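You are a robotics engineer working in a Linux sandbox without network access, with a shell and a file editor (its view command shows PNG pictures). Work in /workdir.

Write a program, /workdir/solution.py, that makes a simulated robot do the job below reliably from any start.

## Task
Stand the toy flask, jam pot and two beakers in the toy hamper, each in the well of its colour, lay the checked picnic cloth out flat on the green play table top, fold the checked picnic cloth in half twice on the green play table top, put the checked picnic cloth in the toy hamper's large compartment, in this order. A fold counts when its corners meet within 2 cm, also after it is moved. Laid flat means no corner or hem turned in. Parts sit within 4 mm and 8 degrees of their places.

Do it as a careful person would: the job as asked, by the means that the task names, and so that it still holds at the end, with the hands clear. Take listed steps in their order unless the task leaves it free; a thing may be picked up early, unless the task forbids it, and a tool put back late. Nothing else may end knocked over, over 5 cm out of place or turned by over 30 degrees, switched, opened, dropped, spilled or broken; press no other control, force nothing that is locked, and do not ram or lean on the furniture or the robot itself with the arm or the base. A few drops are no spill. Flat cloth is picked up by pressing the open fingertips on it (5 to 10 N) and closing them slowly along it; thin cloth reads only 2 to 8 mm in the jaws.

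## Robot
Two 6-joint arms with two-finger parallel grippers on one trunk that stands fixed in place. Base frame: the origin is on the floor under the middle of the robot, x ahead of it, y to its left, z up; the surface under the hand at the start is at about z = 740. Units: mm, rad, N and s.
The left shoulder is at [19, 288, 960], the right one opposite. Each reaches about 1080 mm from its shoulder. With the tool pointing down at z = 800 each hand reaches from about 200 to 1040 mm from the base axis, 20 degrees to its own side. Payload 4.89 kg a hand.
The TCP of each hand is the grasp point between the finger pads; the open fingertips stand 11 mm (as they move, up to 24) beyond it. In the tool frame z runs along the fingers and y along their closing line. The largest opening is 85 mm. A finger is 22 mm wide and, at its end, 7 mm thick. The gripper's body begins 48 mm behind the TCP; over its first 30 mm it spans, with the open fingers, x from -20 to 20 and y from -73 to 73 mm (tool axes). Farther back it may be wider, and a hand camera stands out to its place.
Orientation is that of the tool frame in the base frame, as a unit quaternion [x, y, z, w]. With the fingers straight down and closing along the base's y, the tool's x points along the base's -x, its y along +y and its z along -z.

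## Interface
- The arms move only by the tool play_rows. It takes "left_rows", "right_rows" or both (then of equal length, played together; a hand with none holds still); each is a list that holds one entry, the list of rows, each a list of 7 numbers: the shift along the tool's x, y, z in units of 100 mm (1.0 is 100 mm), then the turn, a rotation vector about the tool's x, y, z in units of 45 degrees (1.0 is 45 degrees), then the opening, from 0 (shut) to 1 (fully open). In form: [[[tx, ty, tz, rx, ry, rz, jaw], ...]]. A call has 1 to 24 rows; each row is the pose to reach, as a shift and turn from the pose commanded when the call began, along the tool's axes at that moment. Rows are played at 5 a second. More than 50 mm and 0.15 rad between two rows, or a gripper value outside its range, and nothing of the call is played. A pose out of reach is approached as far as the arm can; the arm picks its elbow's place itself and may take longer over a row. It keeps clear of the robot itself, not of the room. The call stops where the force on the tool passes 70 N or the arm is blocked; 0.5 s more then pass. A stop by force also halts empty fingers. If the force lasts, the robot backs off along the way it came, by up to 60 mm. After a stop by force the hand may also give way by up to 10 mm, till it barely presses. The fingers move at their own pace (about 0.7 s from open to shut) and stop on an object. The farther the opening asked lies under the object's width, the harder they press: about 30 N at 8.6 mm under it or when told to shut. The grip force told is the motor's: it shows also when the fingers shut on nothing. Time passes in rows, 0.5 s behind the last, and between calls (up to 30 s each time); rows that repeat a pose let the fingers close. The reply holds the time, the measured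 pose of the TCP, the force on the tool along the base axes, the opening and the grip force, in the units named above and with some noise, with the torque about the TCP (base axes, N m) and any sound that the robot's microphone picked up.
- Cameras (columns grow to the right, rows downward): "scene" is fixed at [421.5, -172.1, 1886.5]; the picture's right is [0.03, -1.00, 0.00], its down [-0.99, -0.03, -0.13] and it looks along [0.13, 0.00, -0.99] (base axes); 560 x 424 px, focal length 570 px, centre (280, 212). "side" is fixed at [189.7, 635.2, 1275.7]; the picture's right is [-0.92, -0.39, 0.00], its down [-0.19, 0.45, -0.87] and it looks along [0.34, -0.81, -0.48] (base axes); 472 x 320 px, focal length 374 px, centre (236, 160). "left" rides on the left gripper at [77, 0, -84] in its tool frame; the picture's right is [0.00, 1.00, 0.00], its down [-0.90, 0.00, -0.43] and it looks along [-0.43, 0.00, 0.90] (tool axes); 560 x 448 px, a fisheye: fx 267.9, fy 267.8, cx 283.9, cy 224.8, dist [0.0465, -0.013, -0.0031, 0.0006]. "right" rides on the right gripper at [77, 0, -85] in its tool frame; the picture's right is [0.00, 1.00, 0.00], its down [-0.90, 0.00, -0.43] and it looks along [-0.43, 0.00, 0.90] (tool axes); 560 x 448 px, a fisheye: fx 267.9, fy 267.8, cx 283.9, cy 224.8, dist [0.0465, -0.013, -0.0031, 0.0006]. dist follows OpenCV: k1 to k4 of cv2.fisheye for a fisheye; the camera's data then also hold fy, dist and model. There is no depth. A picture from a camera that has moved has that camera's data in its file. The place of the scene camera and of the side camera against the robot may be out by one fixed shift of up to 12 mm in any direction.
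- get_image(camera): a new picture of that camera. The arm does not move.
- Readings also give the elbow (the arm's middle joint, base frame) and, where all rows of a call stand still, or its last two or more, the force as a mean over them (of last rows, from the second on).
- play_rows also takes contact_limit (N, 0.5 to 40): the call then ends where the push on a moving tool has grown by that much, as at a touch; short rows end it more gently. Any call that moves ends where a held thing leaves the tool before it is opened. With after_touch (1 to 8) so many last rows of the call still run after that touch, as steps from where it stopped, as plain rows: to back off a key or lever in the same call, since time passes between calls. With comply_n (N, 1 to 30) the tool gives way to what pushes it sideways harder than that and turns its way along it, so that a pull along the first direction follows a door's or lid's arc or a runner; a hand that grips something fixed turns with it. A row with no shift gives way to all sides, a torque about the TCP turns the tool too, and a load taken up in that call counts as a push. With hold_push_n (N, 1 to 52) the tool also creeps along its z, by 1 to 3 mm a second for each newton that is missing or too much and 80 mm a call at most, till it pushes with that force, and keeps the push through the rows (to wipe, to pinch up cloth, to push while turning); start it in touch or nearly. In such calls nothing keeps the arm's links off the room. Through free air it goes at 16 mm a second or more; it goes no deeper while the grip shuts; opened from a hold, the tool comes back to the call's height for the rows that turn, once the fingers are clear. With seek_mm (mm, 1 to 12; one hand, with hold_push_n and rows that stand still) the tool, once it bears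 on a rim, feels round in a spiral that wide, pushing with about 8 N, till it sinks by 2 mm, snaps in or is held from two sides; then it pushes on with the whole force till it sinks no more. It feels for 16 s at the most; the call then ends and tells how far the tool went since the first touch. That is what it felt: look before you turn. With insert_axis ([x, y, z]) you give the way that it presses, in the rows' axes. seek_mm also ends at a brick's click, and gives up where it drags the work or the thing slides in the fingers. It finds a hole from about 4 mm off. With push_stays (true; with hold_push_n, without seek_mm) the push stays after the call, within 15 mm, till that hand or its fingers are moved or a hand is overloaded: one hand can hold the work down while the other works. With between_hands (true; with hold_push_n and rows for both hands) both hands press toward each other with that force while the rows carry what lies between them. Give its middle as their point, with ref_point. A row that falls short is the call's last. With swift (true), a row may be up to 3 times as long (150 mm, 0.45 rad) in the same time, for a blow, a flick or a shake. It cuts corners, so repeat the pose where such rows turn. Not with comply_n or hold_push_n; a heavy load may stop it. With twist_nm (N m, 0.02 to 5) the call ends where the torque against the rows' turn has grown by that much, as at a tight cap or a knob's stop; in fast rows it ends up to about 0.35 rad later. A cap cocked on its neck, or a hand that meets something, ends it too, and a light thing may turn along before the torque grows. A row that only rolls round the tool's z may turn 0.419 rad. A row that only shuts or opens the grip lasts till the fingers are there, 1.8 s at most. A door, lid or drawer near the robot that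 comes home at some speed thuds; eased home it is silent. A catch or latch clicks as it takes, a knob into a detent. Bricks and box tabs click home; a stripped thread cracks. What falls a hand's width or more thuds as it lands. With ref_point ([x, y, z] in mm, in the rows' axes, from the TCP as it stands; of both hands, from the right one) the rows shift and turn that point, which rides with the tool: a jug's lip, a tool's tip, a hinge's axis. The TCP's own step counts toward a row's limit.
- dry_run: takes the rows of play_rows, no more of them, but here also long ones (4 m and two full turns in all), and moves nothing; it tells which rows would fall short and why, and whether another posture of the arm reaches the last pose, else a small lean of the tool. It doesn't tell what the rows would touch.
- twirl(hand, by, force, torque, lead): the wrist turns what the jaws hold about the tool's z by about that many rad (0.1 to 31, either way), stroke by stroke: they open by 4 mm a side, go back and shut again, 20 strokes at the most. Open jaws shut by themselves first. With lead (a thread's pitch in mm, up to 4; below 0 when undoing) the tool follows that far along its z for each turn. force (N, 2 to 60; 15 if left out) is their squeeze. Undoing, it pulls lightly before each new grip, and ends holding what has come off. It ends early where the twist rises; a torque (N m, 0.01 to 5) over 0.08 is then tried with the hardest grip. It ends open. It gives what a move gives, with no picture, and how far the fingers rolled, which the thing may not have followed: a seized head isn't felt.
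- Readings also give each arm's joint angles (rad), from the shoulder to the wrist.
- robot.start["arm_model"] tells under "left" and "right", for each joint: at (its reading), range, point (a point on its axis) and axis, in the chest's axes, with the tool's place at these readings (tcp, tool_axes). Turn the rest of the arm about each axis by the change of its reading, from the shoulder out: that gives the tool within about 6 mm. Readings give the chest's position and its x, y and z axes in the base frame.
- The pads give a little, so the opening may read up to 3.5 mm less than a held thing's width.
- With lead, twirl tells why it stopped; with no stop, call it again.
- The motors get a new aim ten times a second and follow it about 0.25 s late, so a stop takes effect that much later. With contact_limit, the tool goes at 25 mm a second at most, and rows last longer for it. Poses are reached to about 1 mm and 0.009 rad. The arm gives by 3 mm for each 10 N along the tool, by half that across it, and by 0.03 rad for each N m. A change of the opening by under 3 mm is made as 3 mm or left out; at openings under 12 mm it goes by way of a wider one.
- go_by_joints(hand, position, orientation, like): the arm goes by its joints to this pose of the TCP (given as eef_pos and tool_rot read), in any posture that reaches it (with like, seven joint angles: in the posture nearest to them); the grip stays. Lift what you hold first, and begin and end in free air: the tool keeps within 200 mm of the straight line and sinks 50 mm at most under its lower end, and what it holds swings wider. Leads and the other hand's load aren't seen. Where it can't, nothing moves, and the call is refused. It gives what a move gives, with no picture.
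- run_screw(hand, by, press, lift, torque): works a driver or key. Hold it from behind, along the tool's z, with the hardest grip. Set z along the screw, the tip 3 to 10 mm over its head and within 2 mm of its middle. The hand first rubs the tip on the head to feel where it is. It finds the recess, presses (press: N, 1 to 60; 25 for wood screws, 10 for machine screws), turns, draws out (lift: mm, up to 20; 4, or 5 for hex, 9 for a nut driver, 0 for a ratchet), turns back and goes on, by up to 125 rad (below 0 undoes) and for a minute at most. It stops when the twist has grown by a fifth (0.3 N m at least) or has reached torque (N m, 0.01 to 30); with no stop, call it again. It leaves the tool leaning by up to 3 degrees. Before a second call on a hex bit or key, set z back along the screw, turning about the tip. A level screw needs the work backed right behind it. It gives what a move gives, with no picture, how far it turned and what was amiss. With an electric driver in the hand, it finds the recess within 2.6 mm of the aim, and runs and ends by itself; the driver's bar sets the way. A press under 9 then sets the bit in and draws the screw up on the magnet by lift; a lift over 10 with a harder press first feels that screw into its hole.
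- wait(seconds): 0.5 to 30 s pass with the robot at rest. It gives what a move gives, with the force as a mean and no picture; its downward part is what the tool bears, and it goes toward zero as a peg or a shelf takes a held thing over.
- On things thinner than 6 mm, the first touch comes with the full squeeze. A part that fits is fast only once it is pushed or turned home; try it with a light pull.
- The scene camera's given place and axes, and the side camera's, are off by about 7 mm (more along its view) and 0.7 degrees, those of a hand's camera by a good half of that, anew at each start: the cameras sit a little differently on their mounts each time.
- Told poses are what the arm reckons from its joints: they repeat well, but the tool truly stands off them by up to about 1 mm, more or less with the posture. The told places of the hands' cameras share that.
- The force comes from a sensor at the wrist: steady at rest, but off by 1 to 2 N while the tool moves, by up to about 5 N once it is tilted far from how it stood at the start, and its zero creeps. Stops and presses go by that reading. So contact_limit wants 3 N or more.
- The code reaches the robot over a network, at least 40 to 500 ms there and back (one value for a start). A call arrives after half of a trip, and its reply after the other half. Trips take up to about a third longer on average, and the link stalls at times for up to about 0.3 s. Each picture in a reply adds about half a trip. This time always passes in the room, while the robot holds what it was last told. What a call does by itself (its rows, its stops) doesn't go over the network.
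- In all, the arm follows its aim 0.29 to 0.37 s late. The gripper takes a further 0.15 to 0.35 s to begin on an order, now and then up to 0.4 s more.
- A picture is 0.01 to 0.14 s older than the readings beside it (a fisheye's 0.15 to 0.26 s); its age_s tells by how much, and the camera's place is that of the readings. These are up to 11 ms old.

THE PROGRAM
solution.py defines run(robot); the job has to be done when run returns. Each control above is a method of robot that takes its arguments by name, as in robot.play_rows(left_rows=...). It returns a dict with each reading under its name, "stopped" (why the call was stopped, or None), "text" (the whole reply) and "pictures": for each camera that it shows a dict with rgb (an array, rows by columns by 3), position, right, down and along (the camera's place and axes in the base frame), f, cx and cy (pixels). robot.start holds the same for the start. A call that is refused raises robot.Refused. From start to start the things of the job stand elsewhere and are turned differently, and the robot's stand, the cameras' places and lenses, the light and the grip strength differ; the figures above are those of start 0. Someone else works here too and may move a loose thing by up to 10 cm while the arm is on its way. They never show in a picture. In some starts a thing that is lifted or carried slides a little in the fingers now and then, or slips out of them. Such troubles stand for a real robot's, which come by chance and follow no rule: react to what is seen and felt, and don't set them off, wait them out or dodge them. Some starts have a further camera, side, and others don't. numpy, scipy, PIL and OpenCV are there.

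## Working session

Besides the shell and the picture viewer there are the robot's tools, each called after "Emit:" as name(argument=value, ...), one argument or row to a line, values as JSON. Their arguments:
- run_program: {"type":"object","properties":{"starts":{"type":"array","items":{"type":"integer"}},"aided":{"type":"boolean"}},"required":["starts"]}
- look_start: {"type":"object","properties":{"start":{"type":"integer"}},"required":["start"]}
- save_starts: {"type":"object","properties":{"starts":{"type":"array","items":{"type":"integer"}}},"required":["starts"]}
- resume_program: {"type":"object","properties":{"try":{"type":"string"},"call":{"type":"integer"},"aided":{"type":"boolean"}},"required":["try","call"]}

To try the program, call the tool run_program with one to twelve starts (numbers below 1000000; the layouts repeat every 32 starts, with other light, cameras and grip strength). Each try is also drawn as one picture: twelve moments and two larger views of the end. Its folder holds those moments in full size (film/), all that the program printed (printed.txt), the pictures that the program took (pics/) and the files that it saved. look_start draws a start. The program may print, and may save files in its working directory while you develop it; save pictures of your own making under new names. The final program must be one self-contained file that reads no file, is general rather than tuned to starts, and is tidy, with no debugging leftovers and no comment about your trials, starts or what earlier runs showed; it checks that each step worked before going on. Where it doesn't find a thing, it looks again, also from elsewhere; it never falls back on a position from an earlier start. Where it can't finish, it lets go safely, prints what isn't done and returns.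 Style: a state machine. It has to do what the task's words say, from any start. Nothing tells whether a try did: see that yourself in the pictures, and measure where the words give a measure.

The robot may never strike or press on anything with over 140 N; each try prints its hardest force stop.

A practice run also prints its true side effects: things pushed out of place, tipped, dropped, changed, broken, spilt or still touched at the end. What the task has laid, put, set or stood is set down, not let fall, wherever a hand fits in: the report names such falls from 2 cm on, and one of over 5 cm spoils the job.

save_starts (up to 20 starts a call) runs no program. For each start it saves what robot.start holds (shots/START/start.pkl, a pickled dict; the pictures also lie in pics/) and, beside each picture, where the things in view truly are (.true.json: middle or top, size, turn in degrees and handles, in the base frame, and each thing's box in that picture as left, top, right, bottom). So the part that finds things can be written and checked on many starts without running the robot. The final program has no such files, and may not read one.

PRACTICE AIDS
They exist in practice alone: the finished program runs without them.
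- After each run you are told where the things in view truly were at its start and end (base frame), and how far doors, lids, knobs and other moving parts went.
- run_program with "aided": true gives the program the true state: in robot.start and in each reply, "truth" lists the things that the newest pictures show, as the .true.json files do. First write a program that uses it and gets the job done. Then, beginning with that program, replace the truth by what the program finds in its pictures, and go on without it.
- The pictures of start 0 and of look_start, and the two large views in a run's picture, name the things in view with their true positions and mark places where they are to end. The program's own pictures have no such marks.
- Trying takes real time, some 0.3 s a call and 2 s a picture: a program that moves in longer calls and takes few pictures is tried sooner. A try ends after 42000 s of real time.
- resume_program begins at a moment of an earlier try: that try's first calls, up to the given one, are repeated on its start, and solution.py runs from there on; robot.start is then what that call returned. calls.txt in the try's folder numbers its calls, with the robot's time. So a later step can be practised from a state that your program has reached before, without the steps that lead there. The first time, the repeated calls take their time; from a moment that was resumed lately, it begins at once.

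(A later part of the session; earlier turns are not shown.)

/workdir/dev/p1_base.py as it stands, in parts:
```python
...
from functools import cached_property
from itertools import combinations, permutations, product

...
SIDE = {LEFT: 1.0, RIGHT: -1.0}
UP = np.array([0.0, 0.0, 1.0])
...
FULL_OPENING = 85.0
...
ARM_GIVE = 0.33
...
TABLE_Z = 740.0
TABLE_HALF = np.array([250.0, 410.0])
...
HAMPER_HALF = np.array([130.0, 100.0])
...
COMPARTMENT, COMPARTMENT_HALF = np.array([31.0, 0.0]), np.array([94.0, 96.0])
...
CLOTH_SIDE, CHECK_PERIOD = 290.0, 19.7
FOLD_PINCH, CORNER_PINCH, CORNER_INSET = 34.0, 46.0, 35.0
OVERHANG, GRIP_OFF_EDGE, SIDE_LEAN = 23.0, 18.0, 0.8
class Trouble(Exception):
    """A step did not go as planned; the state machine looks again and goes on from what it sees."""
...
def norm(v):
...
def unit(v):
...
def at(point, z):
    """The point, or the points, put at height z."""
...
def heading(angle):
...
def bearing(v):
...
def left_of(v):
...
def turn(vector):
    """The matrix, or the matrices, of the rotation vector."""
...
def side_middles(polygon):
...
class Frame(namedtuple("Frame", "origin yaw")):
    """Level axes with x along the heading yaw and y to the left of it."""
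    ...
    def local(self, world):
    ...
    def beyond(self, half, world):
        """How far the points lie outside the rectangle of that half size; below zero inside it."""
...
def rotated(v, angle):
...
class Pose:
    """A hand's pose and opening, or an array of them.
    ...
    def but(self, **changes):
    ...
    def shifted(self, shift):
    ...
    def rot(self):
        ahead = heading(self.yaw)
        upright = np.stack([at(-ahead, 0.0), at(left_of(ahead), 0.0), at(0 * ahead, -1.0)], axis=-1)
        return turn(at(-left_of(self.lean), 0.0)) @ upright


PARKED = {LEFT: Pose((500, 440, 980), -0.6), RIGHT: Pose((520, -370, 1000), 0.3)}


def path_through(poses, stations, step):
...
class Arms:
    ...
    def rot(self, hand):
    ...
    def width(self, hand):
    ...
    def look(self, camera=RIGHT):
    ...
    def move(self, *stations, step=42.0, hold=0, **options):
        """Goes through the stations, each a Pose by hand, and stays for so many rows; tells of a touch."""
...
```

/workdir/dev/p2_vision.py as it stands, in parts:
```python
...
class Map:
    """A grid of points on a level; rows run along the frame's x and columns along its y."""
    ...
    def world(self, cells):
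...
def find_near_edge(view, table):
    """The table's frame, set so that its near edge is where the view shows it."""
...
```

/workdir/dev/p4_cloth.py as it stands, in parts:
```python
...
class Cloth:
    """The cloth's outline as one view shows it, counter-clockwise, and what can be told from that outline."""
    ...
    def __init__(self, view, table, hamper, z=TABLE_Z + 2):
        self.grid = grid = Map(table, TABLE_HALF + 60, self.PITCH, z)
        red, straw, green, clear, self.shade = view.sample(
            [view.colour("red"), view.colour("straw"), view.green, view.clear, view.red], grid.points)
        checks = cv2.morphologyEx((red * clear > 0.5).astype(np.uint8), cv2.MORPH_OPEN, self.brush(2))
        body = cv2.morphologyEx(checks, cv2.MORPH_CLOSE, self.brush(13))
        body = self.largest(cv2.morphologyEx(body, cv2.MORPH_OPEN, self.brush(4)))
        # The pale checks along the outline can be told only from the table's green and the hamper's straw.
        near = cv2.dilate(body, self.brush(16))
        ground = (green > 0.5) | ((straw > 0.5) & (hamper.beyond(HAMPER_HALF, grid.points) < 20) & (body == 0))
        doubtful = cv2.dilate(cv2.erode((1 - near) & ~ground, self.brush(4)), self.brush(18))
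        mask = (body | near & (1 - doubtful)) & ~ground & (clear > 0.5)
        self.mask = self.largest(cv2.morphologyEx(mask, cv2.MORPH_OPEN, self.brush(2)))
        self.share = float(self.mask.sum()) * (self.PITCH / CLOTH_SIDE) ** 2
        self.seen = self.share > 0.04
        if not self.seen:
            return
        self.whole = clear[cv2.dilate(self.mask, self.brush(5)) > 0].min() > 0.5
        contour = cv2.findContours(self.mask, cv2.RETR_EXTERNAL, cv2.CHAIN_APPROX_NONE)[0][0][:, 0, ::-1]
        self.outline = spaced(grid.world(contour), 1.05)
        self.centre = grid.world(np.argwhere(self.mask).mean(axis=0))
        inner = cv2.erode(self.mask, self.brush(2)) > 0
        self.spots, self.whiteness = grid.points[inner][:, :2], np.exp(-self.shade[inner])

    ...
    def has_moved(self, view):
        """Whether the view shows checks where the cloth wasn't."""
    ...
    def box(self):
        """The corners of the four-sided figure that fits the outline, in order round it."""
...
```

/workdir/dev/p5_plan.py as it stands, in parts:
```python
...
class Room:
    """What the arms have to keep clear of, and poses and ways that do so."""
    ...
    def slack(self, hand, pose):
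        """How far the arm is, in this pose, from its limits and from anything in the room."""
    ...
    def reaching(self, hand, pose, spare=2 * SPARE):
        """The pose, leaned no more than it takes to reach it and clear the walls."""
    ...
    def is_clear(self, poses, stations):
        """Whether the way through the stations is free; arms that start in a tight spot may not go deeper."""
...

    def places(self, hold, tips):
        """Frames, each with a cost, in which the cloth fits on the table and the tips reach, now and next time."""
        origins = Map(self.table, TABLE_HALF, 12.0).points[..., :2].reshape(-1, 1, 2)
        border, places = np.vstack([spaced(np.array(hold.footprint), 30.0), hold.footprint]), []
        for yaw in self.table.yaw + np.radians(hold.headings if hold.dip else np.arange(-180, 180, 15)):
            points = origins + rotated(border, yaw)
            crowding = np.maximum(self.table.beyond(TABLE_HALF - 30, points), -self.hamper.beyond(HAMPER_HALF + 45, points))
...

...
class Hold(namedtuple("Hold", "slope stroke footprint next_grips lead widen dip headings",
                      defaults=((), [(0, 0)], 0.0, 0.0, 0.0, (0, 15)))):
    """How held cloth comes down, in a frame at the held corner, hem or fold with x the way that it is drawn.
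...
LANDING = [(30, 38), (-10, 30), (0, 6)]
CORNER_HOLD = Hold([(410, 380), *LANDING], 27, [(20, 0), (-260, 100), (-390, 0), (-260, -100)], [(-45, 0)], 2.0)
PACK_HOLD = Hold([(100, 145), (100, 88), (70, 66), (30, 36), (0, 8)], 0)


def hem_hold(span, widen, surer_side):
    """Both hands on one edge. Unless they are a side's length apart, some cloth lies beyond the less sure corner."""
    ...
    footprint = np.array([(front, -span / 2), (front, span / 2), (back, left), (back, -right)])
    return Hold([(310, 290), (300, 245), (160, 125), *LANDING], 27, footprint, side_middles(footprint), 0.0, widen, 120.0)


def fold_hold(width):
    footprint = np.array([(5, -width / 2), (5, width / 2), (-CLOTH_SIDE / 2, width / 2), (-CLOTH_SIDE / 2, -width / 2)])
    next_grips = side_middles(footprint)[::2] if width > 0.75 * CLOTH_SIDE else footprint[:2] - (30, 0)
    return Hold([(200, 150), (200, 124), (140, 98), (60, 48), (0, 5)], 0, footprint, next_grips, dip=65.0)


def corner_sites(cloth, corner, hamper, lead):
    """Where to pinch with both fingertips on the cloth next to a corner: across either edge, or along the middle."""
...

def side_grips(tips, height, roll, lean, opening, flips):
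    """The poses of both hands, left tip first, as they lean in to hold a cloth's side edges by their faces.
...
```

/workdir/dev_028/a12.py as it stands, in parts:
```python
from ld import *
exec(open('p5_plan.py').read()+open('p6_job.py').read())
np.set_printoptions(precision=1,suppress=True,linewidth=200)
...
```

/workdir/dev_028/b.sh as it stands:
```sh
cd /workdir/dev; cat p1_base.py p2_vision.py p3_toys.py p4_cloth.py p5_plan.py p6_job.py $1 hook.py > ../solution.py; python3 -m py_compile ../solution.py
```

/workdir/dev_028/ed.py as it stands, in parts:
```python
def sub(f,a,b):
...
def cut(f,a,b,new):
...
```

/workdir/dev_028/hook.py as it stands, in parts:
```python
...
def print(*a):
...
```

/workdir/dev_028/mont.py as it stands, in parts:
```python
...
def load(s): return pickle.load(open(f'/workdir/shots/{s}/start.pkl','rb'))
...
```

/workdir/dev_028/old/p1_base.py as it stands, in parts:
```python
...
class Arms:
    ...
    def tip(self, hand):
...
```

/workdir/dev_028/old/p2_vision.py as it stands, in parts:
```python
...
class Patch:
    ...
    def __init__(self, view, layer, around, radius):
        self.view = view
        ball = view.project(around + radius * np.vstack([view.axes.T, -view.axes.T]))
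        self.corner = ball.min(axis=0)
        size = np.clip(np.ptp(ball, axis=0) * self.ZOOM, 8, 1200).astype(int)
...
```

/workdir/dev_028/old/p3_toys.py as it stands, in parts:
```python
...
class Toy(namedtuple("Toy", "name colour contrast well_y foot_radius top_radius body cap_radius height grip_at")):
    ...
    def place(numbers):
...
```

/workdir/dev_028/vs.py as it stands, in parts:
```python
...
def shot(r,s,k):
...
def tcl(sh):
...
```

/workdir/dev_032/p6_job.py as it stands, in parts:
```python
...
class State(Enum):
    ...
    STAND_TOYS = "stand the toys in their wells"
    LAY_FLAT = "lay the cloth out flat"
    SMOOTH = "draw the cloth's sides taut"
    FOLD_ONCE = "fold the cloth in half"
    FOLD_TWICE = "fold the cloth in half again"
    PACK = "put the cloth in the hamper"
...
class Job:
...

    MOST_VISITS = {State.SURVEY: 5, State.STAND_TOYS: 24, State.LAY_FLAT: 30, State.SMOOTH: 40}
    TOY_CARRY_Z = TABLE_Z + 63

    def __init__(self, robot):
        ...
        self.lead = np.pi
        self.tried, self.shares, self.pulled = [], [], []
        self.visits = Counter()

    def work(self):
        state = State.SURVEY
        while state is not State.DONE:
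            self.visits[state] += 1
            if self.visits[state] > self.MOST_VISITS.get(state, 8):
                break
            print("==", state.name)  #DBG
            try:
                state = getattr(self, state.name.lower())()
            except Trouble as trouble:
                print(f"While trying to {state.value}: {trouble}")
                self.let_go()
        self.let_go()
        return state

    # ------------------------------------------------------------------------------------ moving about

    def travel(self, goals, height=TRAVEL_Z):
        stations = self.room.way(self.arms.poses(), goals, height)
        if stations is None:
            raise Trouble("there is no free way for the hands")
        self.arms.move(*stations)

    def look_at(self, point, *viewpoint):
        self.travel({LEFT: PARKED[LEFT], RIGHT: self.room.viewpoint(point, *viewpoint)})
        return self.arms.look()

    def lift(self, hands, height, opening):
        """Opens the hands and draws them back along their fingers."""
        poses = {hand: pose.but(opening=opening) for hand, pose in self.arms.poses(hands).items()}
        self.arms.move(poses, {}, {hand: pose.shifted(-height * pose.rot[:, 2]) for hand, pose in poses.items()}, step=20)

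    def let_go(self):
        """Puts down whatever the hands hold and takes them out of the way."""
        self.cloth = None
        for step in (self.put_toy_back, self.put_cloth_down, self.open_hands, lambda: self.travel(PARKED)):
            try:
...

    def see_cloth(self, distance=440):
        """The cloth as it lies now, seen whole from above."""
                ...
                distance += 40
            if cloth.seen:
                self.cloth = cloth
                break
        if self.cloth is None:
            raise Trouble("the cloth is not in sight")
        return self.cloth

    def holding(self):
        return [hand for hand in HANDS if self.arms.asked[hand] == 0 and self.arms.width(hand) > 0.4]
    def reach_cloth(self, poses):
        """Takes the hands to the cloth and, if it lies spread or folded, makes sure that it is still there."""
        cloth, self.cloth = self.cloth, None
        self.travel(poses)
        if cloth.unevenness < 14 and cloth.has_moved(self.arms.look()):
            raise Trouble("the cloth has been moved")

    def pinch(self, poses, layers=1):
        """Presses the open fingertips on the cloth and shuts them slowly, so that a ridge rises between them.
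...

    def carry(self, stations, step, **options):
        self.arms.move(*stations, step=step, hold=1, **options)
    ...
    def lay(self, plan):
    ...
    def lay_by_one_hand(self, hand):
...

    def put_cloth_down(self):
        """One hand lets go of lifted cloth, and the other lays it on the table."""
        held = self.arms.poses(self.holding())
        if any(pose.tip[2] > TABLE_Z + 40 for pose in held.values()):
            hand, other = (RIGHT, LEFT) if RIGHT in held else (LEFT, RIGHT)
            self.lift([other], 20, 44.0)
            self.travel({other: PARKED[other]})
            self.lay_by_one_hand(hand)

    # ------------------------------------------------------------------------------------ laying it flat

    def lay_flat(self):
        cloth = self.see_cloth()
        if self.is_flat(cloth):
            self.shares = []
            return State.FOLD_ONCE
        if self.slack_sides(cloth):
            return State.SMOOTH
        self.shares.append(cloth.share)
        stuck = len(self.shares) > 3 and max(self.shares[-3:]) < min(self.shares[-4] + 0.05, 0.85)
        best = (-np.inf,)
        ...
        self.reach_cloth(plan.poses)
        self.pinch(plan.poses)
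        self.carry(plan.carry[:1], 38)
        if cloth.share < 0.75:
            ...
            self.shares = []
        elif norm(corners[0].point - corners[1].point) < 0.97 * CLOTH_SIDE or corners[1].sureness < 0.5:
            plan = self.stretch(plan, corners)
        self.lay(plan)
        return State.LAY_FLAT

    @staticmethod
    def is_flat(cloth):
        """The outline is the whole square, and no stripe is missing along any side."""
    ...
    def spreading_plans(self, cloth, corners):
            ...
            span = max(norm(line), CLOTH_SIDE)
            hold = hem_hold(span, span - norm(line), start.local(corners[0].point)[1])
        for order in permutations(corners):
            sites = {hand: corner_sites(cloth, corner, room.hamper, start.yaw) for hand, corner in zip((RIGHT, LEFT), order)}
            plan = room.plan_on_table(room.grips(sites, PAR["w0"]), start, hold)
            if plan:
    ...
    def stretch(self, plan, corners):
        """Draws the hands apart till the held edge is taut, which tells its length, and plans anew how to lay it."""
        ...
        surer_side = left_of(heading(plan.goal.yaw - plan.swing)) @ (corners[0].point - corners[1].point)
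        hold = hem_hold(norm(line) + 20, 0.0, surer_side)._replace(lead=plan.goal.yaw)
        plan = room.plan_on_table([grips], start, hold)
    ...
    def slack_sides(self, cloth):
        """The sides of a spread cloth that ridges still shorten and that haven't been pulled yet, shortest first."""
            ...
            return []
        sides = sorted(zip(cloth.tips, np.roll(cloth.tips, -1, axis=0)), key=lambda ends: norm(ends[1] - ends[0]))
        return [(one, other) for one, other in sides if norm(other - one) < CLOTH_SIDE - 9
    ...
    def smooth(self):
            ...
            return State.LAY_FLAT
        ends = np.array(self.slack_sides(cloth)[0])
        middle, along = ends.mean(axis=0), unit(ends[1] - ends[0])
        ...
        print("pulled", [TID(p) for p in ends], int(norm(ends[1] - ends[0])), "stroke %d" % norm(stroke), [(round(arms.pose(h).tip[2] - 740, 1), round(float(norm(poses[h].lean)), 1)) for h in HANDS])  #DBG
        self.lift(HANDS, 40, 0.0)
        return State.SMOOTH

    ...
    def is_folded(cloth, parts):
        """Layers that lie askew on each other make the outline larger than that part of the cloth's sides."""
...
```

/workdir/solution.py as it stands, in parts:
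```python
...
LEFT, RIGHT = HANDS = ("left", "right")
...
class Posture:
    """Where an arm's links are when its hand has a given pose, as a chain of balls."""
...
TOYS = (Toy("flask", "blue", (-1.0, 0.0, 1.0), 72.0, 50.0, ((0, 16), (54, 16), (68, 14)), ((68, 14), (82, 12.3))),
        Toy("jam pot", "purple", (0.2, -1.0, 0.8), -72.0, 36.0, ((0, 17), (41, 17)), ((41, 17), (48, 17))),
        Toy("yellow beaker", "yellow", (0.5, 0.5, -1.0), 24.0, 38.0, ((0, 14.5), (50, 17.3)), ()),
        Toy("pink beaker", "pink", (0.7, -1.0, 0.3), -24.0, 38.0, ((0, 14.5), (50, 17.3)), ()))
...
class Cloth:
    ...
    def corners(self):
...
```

```bash
cd /workdir/dev; grep -c "find_near_edge" p2_vision.py; grep -c "def slid" p4_cloth.py; cat > a15.py <<'EOF'
from ld import *
import time
v,h,table,sh=shot(32,30,7); c=Cloth(v,table,h); far=c.box[np.argsort(c.box[:,0])[2:]]; print(far)
print(find_near_edge(v,table).world((-250,0)))
for k in (14,):
    v2=shot(32,30,k)[0]; t=time.time(); print(c.slid(v2,far,np.zeros(2)),time.time()-t, tcl(shot(32,30,k)[3]).get('own_corners'))
print(tcl(sh))
for k in (19,21):
    v,h,table,sh=shot(32,30,k); print(find_near_edge(v,table).world((-250,0)), v.position)
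EOF
python3 a15.py; cat sim.py simx.py
```

```text
1
1
[[ 703.1 -366.4]
 [ 704.8 -218.8]]
[ 423.2 -285.1]
slid 0.41 [[-16.4, -4.4], [-10.6, -4.6]]
[[-16.4  -4.4]
 [-10.6  -4.6]] 0.21470975875854492 [[689.0, -373.0, 741.0], [555.0, -349.0, 868.0], [555.0, -358.0, 875.0], [677.0, -373.0, 741.0]]
{'name': 'checked picnic cloth', 'centre': [556.0, -295.0, 741.0], 'corners': [[409.0, -217.0, 736.0], [407.0, -365.0, 735.0], [705.0, -366.0, 741.0], [705.0, -219.0, 741.0]], 'top_z': 748.0, 'own_corners': [[705.0, -366.0, 741.0], [411.0, -363.0, 736.0], [407.0, -365.0, 735.0], [701.0, -364.0, 742.0]], 'lies_open': 0.52}
[ 424.6 -285.1] [ 593.3 -300.1 1104.2]
[ 422.6 -285.1] [ 390.4 -299.8 1105.2]
# crude offline world: perfect motion, flat rendering, canned cloth behaviour. python3 sim.py [-v] starts...
import os,json,sys,time
exec(open('/workdir/solution.py').read())
os.makedirs("/tmp/s%d"%os.getpid(),exist_ok=True); os.chdir("/tmp/s%d"%os.getpid())
COL=dict(blue=(40,90,200),purple=(130,80,190),yellow=(220,185,40),pink=(225,110,165))
class Fake:
    class Refused(Exception): pass
    def __init__(s,n):
        s.start=pickle.load(open(f'/workdir/shots/{n}/start.pkl','rb')); s.st={k:v for k,v in s.start.items() if k!='pictures'}; s.st.update(text='',stopped=None)
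        T=list({str(t.get('centre',t.get('top'))):t for c in('left','right','scene') for t in json.load(open(f'/workdir/shots/{n}/pics/000_{c}.true.json'))['things']}.values()); g=lambda nm:[t for t in T if t['name']==nm]
        s.table=Frame(np.array(g('green play table top')[0]['top'][:2]),0.); s.h=Frame(s.table.origin-[75,-268],0.); s.rng=np.random.default_rng(n)
        s.toys=[Sighting(toy,np.array(t['centre']),UP) for toy,t in zip(TOYS,g('toy flask')+g('toy jam pot')+g('toy beaker'))]; s.held=None
        if LIE: k=n%4; s.toys[k]=Sighting(TOYS[k],at(s.toys[k].middle,756.5),at(heading(s.rng.uniform(0,6.3)),0))
        c=np.array(g('checked picnic cloth')[0]['centre'][:2]); s.cf=Frame(c,s.rng.uniform(0,6.3)); s.poly=np.array([(80,80),(20,80),(-50,50),(-75,0),(-60,-55),(0,-75),(55,-50),(80,20.)]); s.stage='heap'
        s.yaw={h:0. for h in HANDS}; s.hold={}; s.trail=[]; s.room=Room(s.table,s.h); s.worst=[99,99]; s.log=[]
        p=s.start['pictures']['right']; s.p=p; ax=np.column_stack([p[k] for k in('right','down','along')]); R0=s.R(RIGHT); s.M=R0.T@ax; s.m=R0.T@(np.array(p['position'])-s.st['right_eef_pos'])
        v=View(p,np.zeros(6)); v.axes=np.diag([1,1,-1.]); v.position=np.zeros(3); s.rays=v.on_level(np.moveaxis(np.mgrid[:448,:560][::-1],0,-1),-1)*[1,1,-1]
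    def R(s,h): return Rotation.from_quat(s.st[h+'_tool_rot']).as_matrix()
    def tip(s,h): return np.array(s.st[h+'_eef_pos'])+24*s.R(h)[:,2]
    def play_rows(s,**kw):
        H=[h for h in HANDS if h+'_rows' in kw]; rows={h:np.array(kw[h+'_rows'][0]) for h in H}; p0={h:(np.array(s.st[h+'_eef_pos']),s.R(h)) for h in H}; stop=None; N=len(rows[H[0]]); assert 1<=N<=24
        for h in H:
            r=np.vstack([np.zeros(7),rows[h]]); rs=Rotation.from_rotvec(r[:,3:6]*np.pi/4)
            if norm(np.diff(r[:,:3],axis=0)).max()>(1.5 if kw.get('swift') else .5) or (rs[:-1].inv()*rs[1:]).magnitude().max()>.15 or r[:,6].min()<0 or r[:,6].max()>1: raise s.Refused('step')
        s.st['time_s']+=.9+4*('hold_push_n' in kw)
        for i in range(N):
            for h in H:
                old=s.R(h); op=s.tip(h); R=p0[h][1]@turn(rows[h][i,3:6]*np.pi/4); s.st[h+'_eef_pos']=p0[h][0]+p0[h][1]@rows[h][i,:3]*100; s.st[h+'_tool_rot']=Rotation.from_matrix(R).as_quat()
                s.yaw[h]-=Rotation.from_matrix(old.T@R).as_rotvec()[2]; s.st[h+'_joint angles']=[-SIDE[h]*s.yaw[h],0]; w=rows[h][i,6]*85; tip=s.tip(h); dt=max(.2,norm(tip-op)/25*('contact_limit' in kw))
                if h==RIGHT:
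                    if s.held is None and 20<w<31:
                        for k,t in enumerate(s.toys):
                            if norm(t.level(t.toy.grip_at)-tip)<18: s.held=(k,(t.middle-tip)@R,t.axis@R)
                    if s.held:
                        k,m,a=s.held; t=s.toys[k]=s.toys[k]._replace(middle=tip+R@m,axis=R@a)
                        if w>36: s.held=None
                        else: w=2*t.toy.radius-.3
                        if 'contact_limit' in kw and t.level(0)[2]<floor_under(t.middle,s.h)+2: stop='as was asked'
                if w==0 and tip[2]<775 and h not in s.hold and s.st[h+'_width']>5: s.hold[h]=1; s.trail=[]
                if w==0 and 'hold_push_n' in kw and not s.hold and i and s.stage=='flat':
                    k=norm(s.cf.world(s.poly)-tip[:2]).argmin(); s.poly[k]+=.85*(s.cf.local(tip)-s.cf.local(op))
                if w>10 and h in s.hold:
                    if all(k in H for k in s.hold): s.drop(); s.hold={}
                    else: del s.hold[h]
                s.st[h+'_width']=2. if h in s.hold else w
            s.st['time_s']+=dt
            if s.hold: s.trail.append(np.mean([s.tip(h) for h in s.hold],0))
            if len(s.hold)==2 and 'contact_limit' in kw and norm(s.tip(LEFT)-s.tip(RIGHT))>(290 if s.stage=='kite' else 266): stop='as was asked'
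            A=Arms.__new__(Arms); A.readings=s.st; A.asked={h:s.st[h+'_width'] for h in HANDS}; P=A.poses(); s.yaw={h:float(P[h].yaw) for h in HANDS}
            if i%2 or i==N-1:
                w=[min(s.room.slack(h,P[h]) for h in H),gap_between(*(Posture(h,P[h]).balls for h in HANDS))]
                if min(w)<-3 and min(w)<min(s.worst): print('TIGHT',np.round(w),P[LEFT].numbers,P[RIGHT].numbers)
                s.worst=np.minimum(s.worst,w)
            if stop: break
        return dict(s.st,stopped=stop)
    def drop(s):
        m=s.trail[-1]; far=[p for p in s.trail if norm((p-m)[:2])>70]
        if not far: return
        lead=bearing(m-far[-1]); L=290
        if len(s.hold)==1: s.stage,o,P='kite',70,[(0,0),(-300,85),(-400,0),(-290,-95)]
        elif s.stage=='kite':
            a=.41; sg=s.rng.choice([1,-1]); s.stage,o='as',65; f=Frame(np.array([0,158.]),-a); P=f.world([(0,0),(-L,0),(-L,-L),(-L*np.tan(a),-L)]); f=Frame(np.array([0,158.]),a); P=np.array([(0,0),(-L,0),(-L,-L),(-L*np.tan(a),-L)])
            s.cf=Frame(Frame(m[:2]+o*heading(lead),lead).world((0,158*sg)),lead+a*sg); s.poly=P*[1,sg]; s.log.append(s.stage); return
        elif s.stage in('as','heap'): s.stage,o,P='flat',70,[(-20,L/2),(-L,L/2),(-L,-L/2),(-25,-L/2)]
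        elif s.stage=='flat': s.stage,o,P='half',12,[(0,L/2),(-L/2,L/2),(-L/2,-L/2),(0,-L/2)]
        else: s.stage,o,P=dict(half='quarter').get(s.stage,'packed'),12+32*(s.stage!='half'),[(0,L/4),(-L/2,L/4),(-L/2,-L/4),(0,-L/4)]
        s.cf=Frame(m[:2]+o*heading(lead),lead+s.rng.normal()*.02); s.poly=np.array(P,float); s.log.append(s.stage)
    def get_image(s,camera):
        pass
        R=s.R(RIGHT); ax=R@s.M; pos=np.array(s.st['right_eef_pos'])+R@s.m; d=s.rays@ax.T; hit=lambda z:(pos+d*((z-pos[2])/np.minimum(d[...,2:],-1e-3)))[...,:2]
        im=np.full((448,560,3),150,np.uint8); g=hit(741); im[s.table.beyond(TABLE_HALF,g)<0]=(120,148,128)
        l=s.cf.local(g); mk=cv2.fillPoly(np.zeros((1000,1000),np.uint8),[np.round(s.poly+500).astype(np.int32)],1); c=pick(mk,np.clip(l+500,-5,1005))>.5
        cl=np.array([(200,200,200),(190,120,120),(170,45,45)])[((l//9.8)%2).sum(-1).astype(int)]
        if s.stage!='packed': im[c]=cl[c]
        im[(s.h.beyond(HAMPER_HALF,hit(770))<0)|(s.h.beyond(HAMPER_HALF,g)<0)]=(185,170,135)
        if s.stage=='packed': im[c]=cl[c]
        w=hit(758)
        for t in TOYS: im[np.abs(norm(w-s.h.world(t.well))-18.5)<1.3]=COL[t.colour]
        pic=dict(s.p,rgb=im,position=pos,right=ax[:,0],down=ax[:,1],along=ax[:,2]); v=View(pic,np.zeros(6))
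        for t in sorted(s.toys,key=lambda t:-norm(t.middle-pos)):
            lb=t.labels(v); im[lb==1]=COL[t.toy.colour]; im[lb==2]=205
        return dict(pictures={camera:pic},text='')
V='-v' in sys.argv; LIE='-l' in sys.argv
for n in [int(a) for a in sys.argv[1:] if a[0]!='-']:
    open('log.txt','w'); f=Fake(n); t0=time.time(); Spy.n=0; run(f); L=open('log.txt').read().split('\n')
    if V: builtins.print('\n'.join(l[:230] for l in L if '==' not in l))
    import re
    builtins.print(n,f.h.origin.astype(int),' '.join(f.log),'%ds'%f.st['time_s'],'cpu%d'%(time.time()-t0),np.round(f.worst),'costs',' '.join(m[1]+'@'+m[2] for l in L for m in [re.search(r'cost (\S+) swing \S+ lead (\S+)',l)] if m),[l[-110:] for l in L if 'While' in l or 'Error' in l or 'TIGHT' in l][:2],flush=True)
# offline smoke test of a resume build: python3 simx.py start stage x y
import sys; A=sys.argv[1:]; sys.argv=sys.argv[:1]
exec(open('/workdir/dev/sim.py').read())
f=Fake(int(A[0])); f.toys=[f.room.in_well(t) for t in TOYS]; f.stage=A[1]; f.cf=Frame(np.array([float(A[2]),float(A[3])]),0.02); a,b=dict(flat=(145,145),half=(73,145),quarter=(73,73))[A[1]]; f.poly=np.array([(a,b),(-a,b),(-a,-b),(a,-b)],float)
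open('log.txt','w'); run(f); builtins.print('\n'.join(l[:170] for l in open('log.txt').read().split('\n')))
```

```bash
cd /workdir/dev; cat > _e.py <<'EOF'
from ed import *
cut('p5_plan.py','def side_grips(',None,'''class Step(namedtuple("Step", "tips height roll lean opening", defaults=(0.0, SIDE_LEAN, 0.0))):
    """Both hands as they lean in to hold a cloth's side edges by their faces; the roll turns the held end over.

    The tips are given in the table's frame, the left one first.
    """

    def pose(self, hand, table, flip):
        """A flip of half a turn changes only the side that the hand's camera is on."""
        tips = table.world(self.tips)
        across = unit(tips[0] - tips[1])
        return Pose(at(tips[HANDS.index(hand)], TABLE_Z + self.height), bearing(-left_of(across)) + flip + SIDE[hand] * self.roll,
                    -SIDE[hand] * self.lean * across, self.opening)


Route = namedtuple("Route", "enter shut lift land leave")
OUTWARD = np.array([(0.0, 1.0), (0.0, -1.0)])


class Strip(namedtuple("Strip", "near far off_edge")):
    """Folded cloth at the table's near edge: its near and its far corners in the table's frame, the left ones first.

    The hands take it that far off the edge.
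    """

    @classmethod
    def of(cls, corners, off_edge):
        return cls(*(end[np.argsort(-end[:, 1])] for end in corners[np.argsort(corners[:, 0])].reshape(2, 2, 2)), off_edge)

    def tips(self, inset):
        part = (-TABLE_HALF[0] - self.off_edge - self.near[:, :1]) / (self.far - self.near)[:, :1]
        return self.near + part * (self.far - self.near) - inset * OUTWARD

    def scoop(self, inset):
        """Steps that bring the lower fingertips under the side edges, and steps that raise them as the jaws shut."""
        def step(lower_inset, height, opening):
            inward, rise = rotated((opening / 2, -13 * (opening / FULL_OPENING) ** 2), SIDE_LEAN)
            return Step(self.tips(lower_inset + inward), height + rise, opening=opening)

        return ([step(-11, 14, 50.0), step(-11, -19, 50.0), step(inset, -19, 50.0)],
                [step(inset, 1 - 0.4 * opening, opening) for opening in (44.0, 38.0, 32.0, 26.0, 20.0, 14.0, 14.0, 0.0)])

    def folding(self, drawn):
        """The route that lays the near end on the far one, once the cloth is drawn that far toward the robot."""
        tips, along = self.tips(11), unit(self.far - self.near)
        start, end = tips - (drawn, 0), self.far - 11 * OUTWARD - along * (tips - self.near)[:, :1] - (drawn, 0)
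        rising = [(-0.06, 50, 0.4, 0.85)] if drawn else [(0.03, 18, 0.25, 0.8), (0.16, 56, 0.8, 0.9)]
        lift, land = ([Step(start + part * (end - start) - 3 * np.sin(roll) * OUTWARD, height, roll, lean)
                       for part, height, roll, lean in half] for half in (
            [*rising, (0.33, 105, 1.3, 1.1), (0.5, norm(end - start).mean() / 2 - 14, np.pi / 2, 1.1)],
            [(0.67, 105, 1.85, 1.1), (0.85, 52, 2.35, 0.95), (0.96, 24, 2.9, 0.8), (1.0, 10, np.pi, 0.8)]))
        leave = [Step(end + out * OUTWARD, height, np.pi, opening=13.0) for out, height in ((0, 13), (22, 17), (30, 50))]
        return Route(*self.scoop(11), lift, land, leave)

    def packing(self, place):
        """The route that hangs the cloth by its near end and lays it, far end first, with its middle at the place."""
        tips = self.tips(14)
        length = np.mean(self.far[:, 0] - tips[:, 0])
        end = place + (CLOTH_SIDE / 4 + 5 - length, 0) + norm(tips[0] - tips[1]) / 2 * OUTWARD
        above = end + (length - 12, 0)
        lift = [Step(tips + (10, 0), 30, 0.3, 0.85), Step(tips + (70, 0), 120, 0.8, 1.0),
                Step(tips + (110, 0), length + 50, 0.9, 1.0), Step(above, length + 50, 0.9, 1.0)]
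        land = [Step(above, length + 5, 0.9, 1.0), Step(end + (35, 0), 58, 0.7), Step(end, 18, 0.0, 0.55)]
        leave = [Step(end + out * OUTWARD, height, 0.0, 0.55, 15.0) for out, height in ((0, 20), (16, 38), (32, 75))]
        return Route(*self.scoop(14), lift, land, leave)
''')
sub('p5_plan.py','PACK_HOLD = Hold([(100, 145), (100, 88), (70, 66), (30, 36), (0, 8)], 0)\n','')
sub('p5_plan.py','''    def places(self, hold, tips):''','''    def stations(self, route):
        """How far the hands have to lean beyond the route's steps, endlessly if that won't do, and its stations."""
        steps, best = [step for part in route for step in part], dict.fromkeys(HANDS, (np.inf, []))
        for hand, flip in product(HANDS, (0.0, -np.pi, np.pi)):
            cost, poses = 0.05 * abs(flip), []
            for ideal in (step.pose(hand, self.table, flip) for step in steps):
                if cost >= best[hand][0]:
                    break
                poses.append(self.reaching(hand, ideal, 0.0))
                cost += 3 * norm(poses[-1].lean - ideal.lean) / len(steps) if self.slack(hand, poses[-1]) >= 0 else np.inf
            best[hand] = min(best[hand], (cost, poses), key=lambda entry: entry[0])
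        stations = (dict(zip(HANDS, pair)) for pair in zip(*(poses for _, poses in best.values())))
        return sum(cost for cost, _ in best.values()), Route(*(list(islice(stations, len(part))) for part in route))

    def places(self, hold, tips):''')
sub('p1_base.py','from itertools import combinations, permutations, product','from itertools import combinations, islice, permutations, product')
sub('p5_plan.py','def hem_hold(span, widen, surer_side):','def hem_hold(span, widen, surer_side, combed):')
sub('p5_plan.py','side_middles(footprint), 0.0, widen, 120.0)','side_middles(footprint),\n                widen=widen, dip=120.0 if combed else 0.0)')
EOF
python3 _e.py; sh b.sh; cat > t10.py <<'EOF'
import sys
exec(open('/workdir/solution.py').read())
import builtins
print = builtins.print
t=time.time()
for hx,hy in ((600,-17),(500,-117),(500,83),(600,83),(650,-167),(650,33),(700,-17),(750,-17),(750,83),(800,83),(850,33)):
    hamper=Frame(np.array([hx,hy],float),0.0); room=Room(Frame(hamper.origin+[75,-268],0.0),hamper); room.stood=list(TOYS)
    print(hx,hy)
    for name,L,f in (('f0',294,lambda s:s.folding(0)),('f50',294,lambda s:s.folding(50)),('f95',294,lambda s:s.folding(95)),('pack',150,lambda s:s.packing(room.table.local(hamper.world(COMPARTMENT))))):
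        out=[]
        for y in (-60,-35,-10,10,30):
            s=Strip.of(np.array([(-273,y-74),(-273+L,y-74),(-273+L,y+74),(-273,y+74.)]),18)
            c,r=room.stations(f(s)); out.append('%4.1f%s'%(c,''.join('-0+'[int(round(r.enter[0][h].yaw/np.pi))+1] for h in HANDS)) if c<99 else '   X  ')
        print('  ',name,*out,end=' |')
    print()
print(time.time()-t)
EOF
python3 t10.py
```

```text
600 -17
   f0  0.4-0  0.3-0  0.2-0  0.2-0  0.3-0 |   f50  0.4-0  0.3-0  0.2-0  0.2-0  0.3-0 |   f95  0.4-0  0.2-0  0.2-0  0.3-0  0.3-0 |   pack  0.000  0.000  0.000  0.000  0.000 |
500 -117
   f0  0.4-0  0.3-0  0.3-0  0.3-0    X   |   f50  0.4-0  0.3-0  0.4-0  0.3-0    X   |   f95    X    0.5-0  0.6-0  0.5-0    X   |   pack  0.200  0.200  0.100  0.000    X   |
500 83
   f0    X    1.0-0  0.9-0  0.9-0  0.9-0 |   f50    X    1.0-0  1.0-0  1.0-0  1.1-0 |   f95    X    1.1-0  1.1-0  1.2-0  1.2-0 |   pack    X    0.700  0.700  0.700  0.700 |
600 83
   f0  0.6-0  0.4-0  0.3-0  0.3-0  0.3-0 |   f50  0.5-0  0.4-0  0.3-0  0.3-0  0.3-0 |   f95  0.6-0  0.4-0  0.3-0  0.3-0  0.3-0 |   pack  0.100  0.100  0.000  0.000  0.000 |
650 -167
   f0    X      X      X      X      X   |   f50  0.5-0  0.3-0  0.2-0  0.2-0  0.3-0 |   f95  0.4-0  0.3-0  0.2-0  0.2-0  0.3-0 |   pack  0.200  0.100  0.000  0.000  0.000 |
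650 33
   f0  0.5-0  0.4-0  0.3-0  0.3-0  0.3-0 |   f50  0.5-0  0.4-0  0.2-0  0.2-0  0.3-0 |   f95  0.5-0  0.3-0  0.3-0  0.3-0  0.3-0 |   pack  0.100  0.000  0.000  0.000  0.000 |
700 -17
   f0  0.5-0  0.3-0  0.2-0    X      X   |   f50  0.5-0  0.3-0  0.2-0  0.2-0  0.3-0 |   f95  0.4-0  0.3-0  0.2-0  0.2-0  0.3-0 |   pack  0.100  0.000  0.000  0.000  0.000 |
750 -17
   f0    X    0.4-0    X      X      X   |   f50  0.5-0  0.3-0  0.2-0    X      X   |   f95  0.5-0  0.3-0  0.2-0  0.2-0  0.3-0 |   pack  0.100  0.000  0.000  0.000  0.000 |
750 83
   f0    X      X    2.4-+    X      X   |   f50    X      X    0.3-0  0.3-0  0.3-0 |   f95  0.8-0  0.5-0  0.3-0  0.3-0  0.3-0 |   pack  0.300  0.100  0.000  0.000  0.000 |
800 83
   f0    X      X      X      X      X   |   f50    X      X    2.5-+    X      X   |   f95    X      X    0.4-0  0.3-0  0.3-0 |   pack  0.400  0.100  0.100  0.000  0.000 |
850 33
   f0    X      X      X      X      X   |   f50    X      X      X      X      X   |   f95  0.8-0  0.4-0    X      X      X   |   pack  0.300  0.100  0.000  0.000  0.000 |
17.25359034538269
```

```bash
cd /workdir/dev; cat > t12.py <<'EOF'
import sys
exec(open('/workdir/solution.py').read())
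import builtins
print = builtins.print
for hx,hy,y,d in ((850,33,-10,95),(800,83,-10,50),(750,83,-10,0),(650,-167,-10,0),(500,83,10,0),(600,-17,-10,0)):
    hamper=Frame(np.array([hx,hy],float),0.0); room=Room(Frame(hamper.origin+[75,-268],0.0),hamper); room.stood=list(TOYS)
    s=Strip.of(np.array([(-273,y-74),(21,y-74),(21,y+74),(-273,y+74.)]),18); steps=[x for p in s.folding(d) for x in p]
    steps=steps[:3]+steps[10:]
    print(hx,hy,y,d)
    for h,f in ((LEFT,-np.pi),(RIGHT,0)):
        o=[]
        for st in steps:
            p=st.pose(h,room.table,f); q=room.reaching(h,p,0.0); e=q.lean-p.lean
            o.append('.' if norm(e)==0 and room.slack(h,q)>=0 else '[%d,%d>%d %.1f,%.1f]'%(Posture(h,p).slack,room.slack(h,p),room.slack(h,q),*e))
        print('  ',h[0],*o)
EOF
python3 t12.py; python3 -c "
import pickle
s=pickle.load(open('/workdir/shots/0/start.pkl','rb'))
for h in ('left','right'): print(h,[ (j['at'],j['range']) for j in (s['arm_model'][h]['joints'] if 'joints' in s['arm_model'][h] else s['arm_model'][h])])"
```

```text
850 33 -10 95
   l . . . . . . . . [44,-3>6 -0.1,0.1] . . . [37,-6>-1 -0.1,0.1] .
   r . . . . . [32,-18>6 0.1,-0.1] [29,-21>3 0.1,-0.1] [26,-23>3 0.0,-0.2] [44,-7>4 0.1,-0.1] . . . [17,-6>6 0.1,-0.1] [18,-13>3 0.0,-0.1]
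800 83 -10 50
   l . . . . . . . . . . . . [64,-6>2 -0.2,0.1] .
   r . . . . . [24,-25>0 0.0,-0.2] [22,-28>5 0.2,-0.2] [20,-30>2 0.2,-0.2] [39,-14>8 0.1,-0.1] . . . [9,-14>2 0.0,-0.1] [10,-21>0 0.0,-0.2]
750 83 -10 0
   l . . . . . . . . . . . . . [64,-6>2 -0.2,0.1] .
   r . . . . . . [24,-25>0 0.0,-0.2] [22,-28>5 0.2,-0.2] [20,-30>2 0.2,-0.2] [39,-14>8 0.1,-0.1] . . . [9,-14>2 0.0,-0.1] [10,-21>0 0.0,-0.2]
650 -167 -10 0
   l . . . . . . . . . . [-2,-2>6 0.1,-0.1] [-11,-11>-1 0.1,-0.1] [-11,-11>-1 0.1,-0.1] [4,-6>-6 0.0,0.0] .
   r . . . . . . . . . . . . . . .
500 83 10 0
   l . . . . . . . . . . . [74,-11>1 -0.1,0.1] [74,-10>2 -0.1,0.1] [71,-2>1 -0.1,0.1] .
   r [-70,-70>24 -0.3,-0.2] [-77,-77>3 -0.3,-0.2] [-80,-80>4 -0.3,-0.3] [-77,-77>17 -0.3,-0.2] [-65,-65>5 -0.2,-0.2] [-13,-13>8 -0.1,-0.1] . . . . . . . . .
600 -17 -10 0
   l . . . . . . . . . . . . . [80,-6>5 -0.1,0.1] .
   r . . . . . . . [55,0>2 0.1,0.0] [48,-5>8 0.1,-0.1] . . . . . .Traceback (most recent call last):
  File "<string>", line 4, in <module>
    for h in ('left','right'): print(h,[ (j['at'],j['range']) for j in (s['arm_model'][h]['joints'] if 'joints' in s['arm_model'][h] else s['arm_model'][h])])
                                          ~^^^^^^
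TypeError: string indices must be integers, not 'str'
```

```bash
cd /workdir/dev; cat > _e.py <<'EOF'
from ed import *
sub('p5_plan.py','((0, 13), (22, 17), (30, 50))','((0, 13), (15, 19), (30, 50))')
sub('p5_plan.py','''                poses.append(self.reaching(hand, ideal, 0.0))
                cost += 3 * norm(poses[-1].lean - ideal.lean) / len(steps) if self.slack(hand, poses[-1]) >= 0 else np.inf
''','''                pose = self.reaching(hand, ideal, 0.0)
                cost += 3 * norm(pose.lean - ideal.lean) / len(steps) if self.slack(hand, pose) >= 0 else np.inf
                poses.append(pose.shifted(ideal.lower_pad - pose.lower_pad))
''')
sub('p1_base.py','''        return turn(at(-left_of(self.lean), 0.0)) @ upright
''','''        return turn(at(-left_of(self.lean), 0.0)) @ upright

    @property
    def lower_pad(self):
        return self.tip + self.rot @ (0.0, -np.sign(self.rot[2, 1]) * self.opening / 2, -12.0)
''')
sub('p5_plan.py','''def fold_hold(width):
    footprint = np.array([(5, -width / 2), (5, width / 2), (-CLOTH_SIDE / 2, width / 2), (-CLOTH_SIDE / 2, -width / 2)])
    next_grips = side_middles(footprint)[::2] if width > 0.75 * CLOTH_SIDE else footprint[:2] - (30, 0)
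    return Hold([(200, 150), (200, 124), (140, 98), (60, 48), (0, 5)], 0, footprint, next_grips, dip=65.0)


''','')
sub('p5_plan.py','''[(-45, 0)], 2.0)
''','''[(-45, 0)], 2.0)
HALF_CLOTH = CLOTH_SIDE / 2 * np.array([(0, -1), (0, 1), (-1, 1), (-1, -1)])
FOLD_HOLD = Hold([(200, 150), (200, 124), (140, 98), (60, 48), (0, 5)], 0, HALF_CLOTH, side_middles(HALF_CLOTH)[::2], dip=65.0)
''')
sub('p4_cloth.py','''        self.grid = grid = Map(table, TABLE_HALF + 60, self.PITCH, z)
''','''        self.view = view
        self.grid = grid = Map(table, TABLE_HALF + 60, self.PITCH, z)
''')
f='p6_job.py'
sub(f,'''    LAY_FLAT = "lay the cloth out flat"
''','''    SEE_CLOTH = "see how the cloth lies"
    LAY_FLAT = "lay the cloth out flat"
''')
sub(f,'''    FOLD_TWICE = "fold''','''    SLIDE = "slide the folded cloth to the table's edge"
    FOLD_TWICE = "fold''')
sub(f,'''    MOST_VISITS = {State.SURVEY: 5, State.STAND_TOYS: 24, State.LAY_FLAT: 30, State.SMOOTH: 40}
''','''    MOST_VISITS = {State.SURVEY: 5, State.STAND_TOYS: 24, State.SEE_CLOTH: 150, State.LAY_FLAT: 30, State.SMOOTH: 40,
                   State.SLIDE: 30}
    MOST_TROUBLES_IN_A_ROW = 5
''')
cut(f,'        self.tried, self.shares, self.pulled = [], [], []','    # ------------------------------------------------------------------------------------ moving about','''        self.tried, self.shares, self.pulled = [], [], []
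        self.folds_begun, self.cloth_steps_done = 0, 0
        self.off_edge = GRIP_OFF_EDGE
        self.visits = Counter()

    def work(self):
        state, troubles = State.SURVEY, Counter()
        while state is not State.DONE:
            self.visits[state] += 1
            if self.visits[state] > self.MOST_VISITS.get(state, 10) or troubles[state] >= self.MOST_TROUBLES_IN_A_ROW:
                break
            if state is not State.SEE_CLOTH: print("==", state.name)  #DBG
            try:
                troubles[state], state = 0, getattr(self, state.name.lower())()
            except Trouble as trouble:
                print(f"While trying to {state.value}: {trouble}")
                self.let_go()
                if state not in (State.SURVEY, State.STAND_TOYS):
                    troubles[state] += 1
                    state = State.SEE_CLOTH
        self.let_go()

    def steps_left(self):
        toys_stand = self.room and len(self.room.stood) == len(TOYS)
        cloth_steps = [State.LAY_FLAT, State.FOLD_ONCE, State.FOLD_TWICE, State.PACK]
        return [State.STAND_TOYS] * (not toys_stand) + cloth_steps[self.cloth_steps_done:]

''')
cut(f,'    def lift(self, hands, height, opening):','    def let_go','''    def lift(self, hands, height, opening):
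        """Opens the hands, so that neither finger sinks, and draws them back along their fingers."""
        poses = {hand: pose.but(opening=opening).shifted(max(opening - pose.opening, 0) / 2 * abs(pose.rot[2, 1]) * UP)
                 for hand, pose in self.arms.poses(hands).items()}
        with suppress(Trouble):
            self.arms.move(poses, {}, {hand: pose.shifted(-height * pose.rot[:, 2]) for hand, pose in poses.items()}, step=20)

''')
s=open('/workdir/dev/'+f).read().replace('self.see_cloth(','self.find_cloth(').replace('def see_cloth(','def find_cloth('); open('/workdir/dev/'+f,'w').write(s)
sub(f,'''    def find_cloth(self, distance=440):
        """The cloth as it lies now, seen whole from above."""
        room = self.room
        spots = [room.table.world(spot) for spot in ((-40, -150), (0, 130), (100, -250), (-150, -250), (150, 200))]
        for spot in spots if self.cloth is None else ():
''','''    def see_cloth(self):
        """Looks at the cloth and chooses the step that its shape calls for."""
        room = self.room
        self.cloth = cloth = self.find_cloth(360 if self.folds_begun else 440)
        if self.folds_begun == 2 and room.hamper.beyond(HAMPER_HALF, cloth.centre) < 0:
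            return State.CHECK
        for folds in range(self.folds_begun, 0, -1):
            if self.is_folded(cloth, folds):
                self.cloth_steps_done = 1 + folds
                room.table = find_near_edge(cloth.view, room.table)
                return (State.FOLD_TWICE, State.PACK)[folds - 1] if self.route_from_edge() else State.SLIDE
        self.folds_begun, self.cloth_steps_done = 0, int(self.is_flat(cloth))
        if self.cloth_steps_done:
            return State.FOLD_ONCE
        return State.SMOOTH if self.slack_sides(cloth) else State.LAY_FLAT

    def find_cloth(self, distance):
        """The cloth as it lies now, seen whole from above."""
        room = self.room
        for spot in room.table.world([(-40, -150), (0, 130), (100, -250), (-150, -250), (150, 200)]):
''')
cut(f,'''            if cloth.seen:
                self.cloth = cloth''','    def holding','''            if cloth.seen:
                return cloth
        raise Trouble("the cloth is not in sight")

''')
sub(f,'''        cloth, self.cloth = self.cloth, None
        self.travel(poses)
        if cloth.unevenness < 14 and cloth.has_moved(self.arms.look()):''','''        self.travel(poses)
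        if self.cloth.unevenness < 14 and self.cloth.has_moved(self.arms.look()):''')
sub(f,'''        self.cloth = None
        for step in''','''        for step in''')
cut(f,'    def pinch(self, poses, layers=1):','    def carry(','''    def pinch(self, poses, push, upright=False):
        """Presses the open fingertips on the cloth and shuts them slowly, so that a ridge rises between them.

        For a ridge that stays upright, the jaws clamp it only once the fingertips are just off the table.
        """
        arms = self.arms
        for wider in (0, 8, 16):
            opening = wider + float(max(pose.opening for pose in poses.values()))
            if wider:
                arms.move(*({hand: pose.but(opening=opening).shifted(rise * UP) for hand, pose in poses.items()}
                            for rise in (10, 10, 0)))
            openings = [opening] * 5 + list(np.linspace(opening, 12, int(opening) // 6)[1:]) + [0.0] * 2 * (not upright)
            now = arms.poses(poses)
            with suppress(Trouble):
                arms.move(*({hand: now[hand].but(opening=jaw) for hand in now} for jaw in openings), hold_push_n=push + wider / 4)
            W = [arms.width(hand) for hand in poses]  #DBG
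            eased = {hand: pose.shifted((2 + ARM_GIVE * push) * UP) for hand, pose in arms.poses(poses).items()}
            with suppress(Trouble):
                arms.move(eased, {hand: pose.but(opening=0.0) for hand, pose in eased.items()}, step=3, hold=1)
            print("pinched", W, [(hand[0], arms.width(hand), round(arms.pose(hand).tip[2] - 740, 1), round(float(norm(poses[hand].lean)), 1)) for hand in poses])  #DBG
            poses = {hand: pose for hand, pose in poses.items() if hand not in self.holding()}
            if not poses:
                return
        raise Trouble("the pinch missed the cloth")

''')
cut(f,'    def put_cloth_down(self):','        self.shares.append(cloth.share)','''    def put_cloth_down(self):
        """Takes lifted cloth over the table; there one hand lets go of it, and the one with the fuller grip lays it."""
        arms, room, poses = self.arms, self.room, self.arms.poses()
        if any(poses[hand].tip[2] > TABLE_Z + 40 for hand in self.holding()):
            keeper = max(self.holding(), key=arms.width)
            other = LEFT if keeper == RIGHT else RIGHT
            inward = max(90 - TABLE_HALF[0] - room.table.local(poses[keeper].tip)[0], 0) * heading(room.table.yaw)
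            over = {hand: room.reaching(hand, pose.shifted(at(inward, 20))) for hand, pose in poses.items()}
            with suppress(Trouble):
                if room.is_clear(poses, [over]):
                    arms.move(over)
            self.lift([other], 20, 44.0)
            self.travel({other: PARKED[other]})
            self.lay_by_one_hand(keeper)

    # ------------------------------------------------------------------------------------ laying it flat

    def lay_flat(self):
        cloth = self.cloth
''')
sub(f,'        self.pinch(plan.poses)\n','        self.pinch(plan.poses, 6)\n')
sub(f,'''        elif norm(corners[0].point - corners[1].point) < 0.97 * CLOTH_SIDE or corners[1].sureness < 0.5:
            plan = self.stretch(plan, corners)
        self.lay(plan)
        return State.LAY_FLAT
''','''        elif not self.is_taut_hem(corners):
            plan = self.stretch(plan, corners)
        self.lay(plan)
        return State.SEE_CLOTH

    @staticmethod
    def is_taut_hem(corners):
        return norm(corners[0].point - corners[1].point) > 0.97 * CLOTH_SIDE and corners[1].sureness > 0.5
''')
sub(f,'start.local(corners[0].point)[1])','start.local(corners[0].point)[1], self.is_taut_hem(corners))')
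sub(f,'PAR["w0"]','CORNER_PINCH')
sub(f,'''        hold = hem_hold(norm(line) + 20, 0.0, surer_side)._replace''','''        combed = corners[1].sureness > 0.5 or self.cloth.share > 0.75
        hold = hem_hold(norm(line) + 20, 0.0, surer_side, combed)._replace''')
cut(f,'        sides = sorted(zip(cloth.tips','        ends = np.array(self.slack_sides(cloth)[0])','''        ends = np.stack([cloth.tips, np.roll(cloth.tips, -1, axis=0)], axis=1)
        lengths = np.maximum(norm(ends[:, 1] - ends[:, 0]), cloth.sides - 4)
        return [ends[side] for side in np.argsort(lengths) if lengths[side] < CLOTH_SIDE - 9
                and all(norm(ends[side].mean(axis=0) - middle) > 80 for middle in self.pulled)]

    def smooth(self):
        """Presses a fingertip on each end of a short side and draws the two apart."""
        arms, cloth = self.arms, self.cloth
''')
sub(f,'np.array(self.slack_sides(cloth)[0])','self.slack_sides(cloth)[0]')
sub(f,'''        self.lift(HANDS, 40, 0.0)
        return State.SMOOTH''','''        self.lift(HANDS, 40, 0.0)
        return State.SEE_CLOTH''')
EOF
python3 _e.py; grep -n "def fold_once" p6_job.py
```

```text
608:    def fold_once(self):
```

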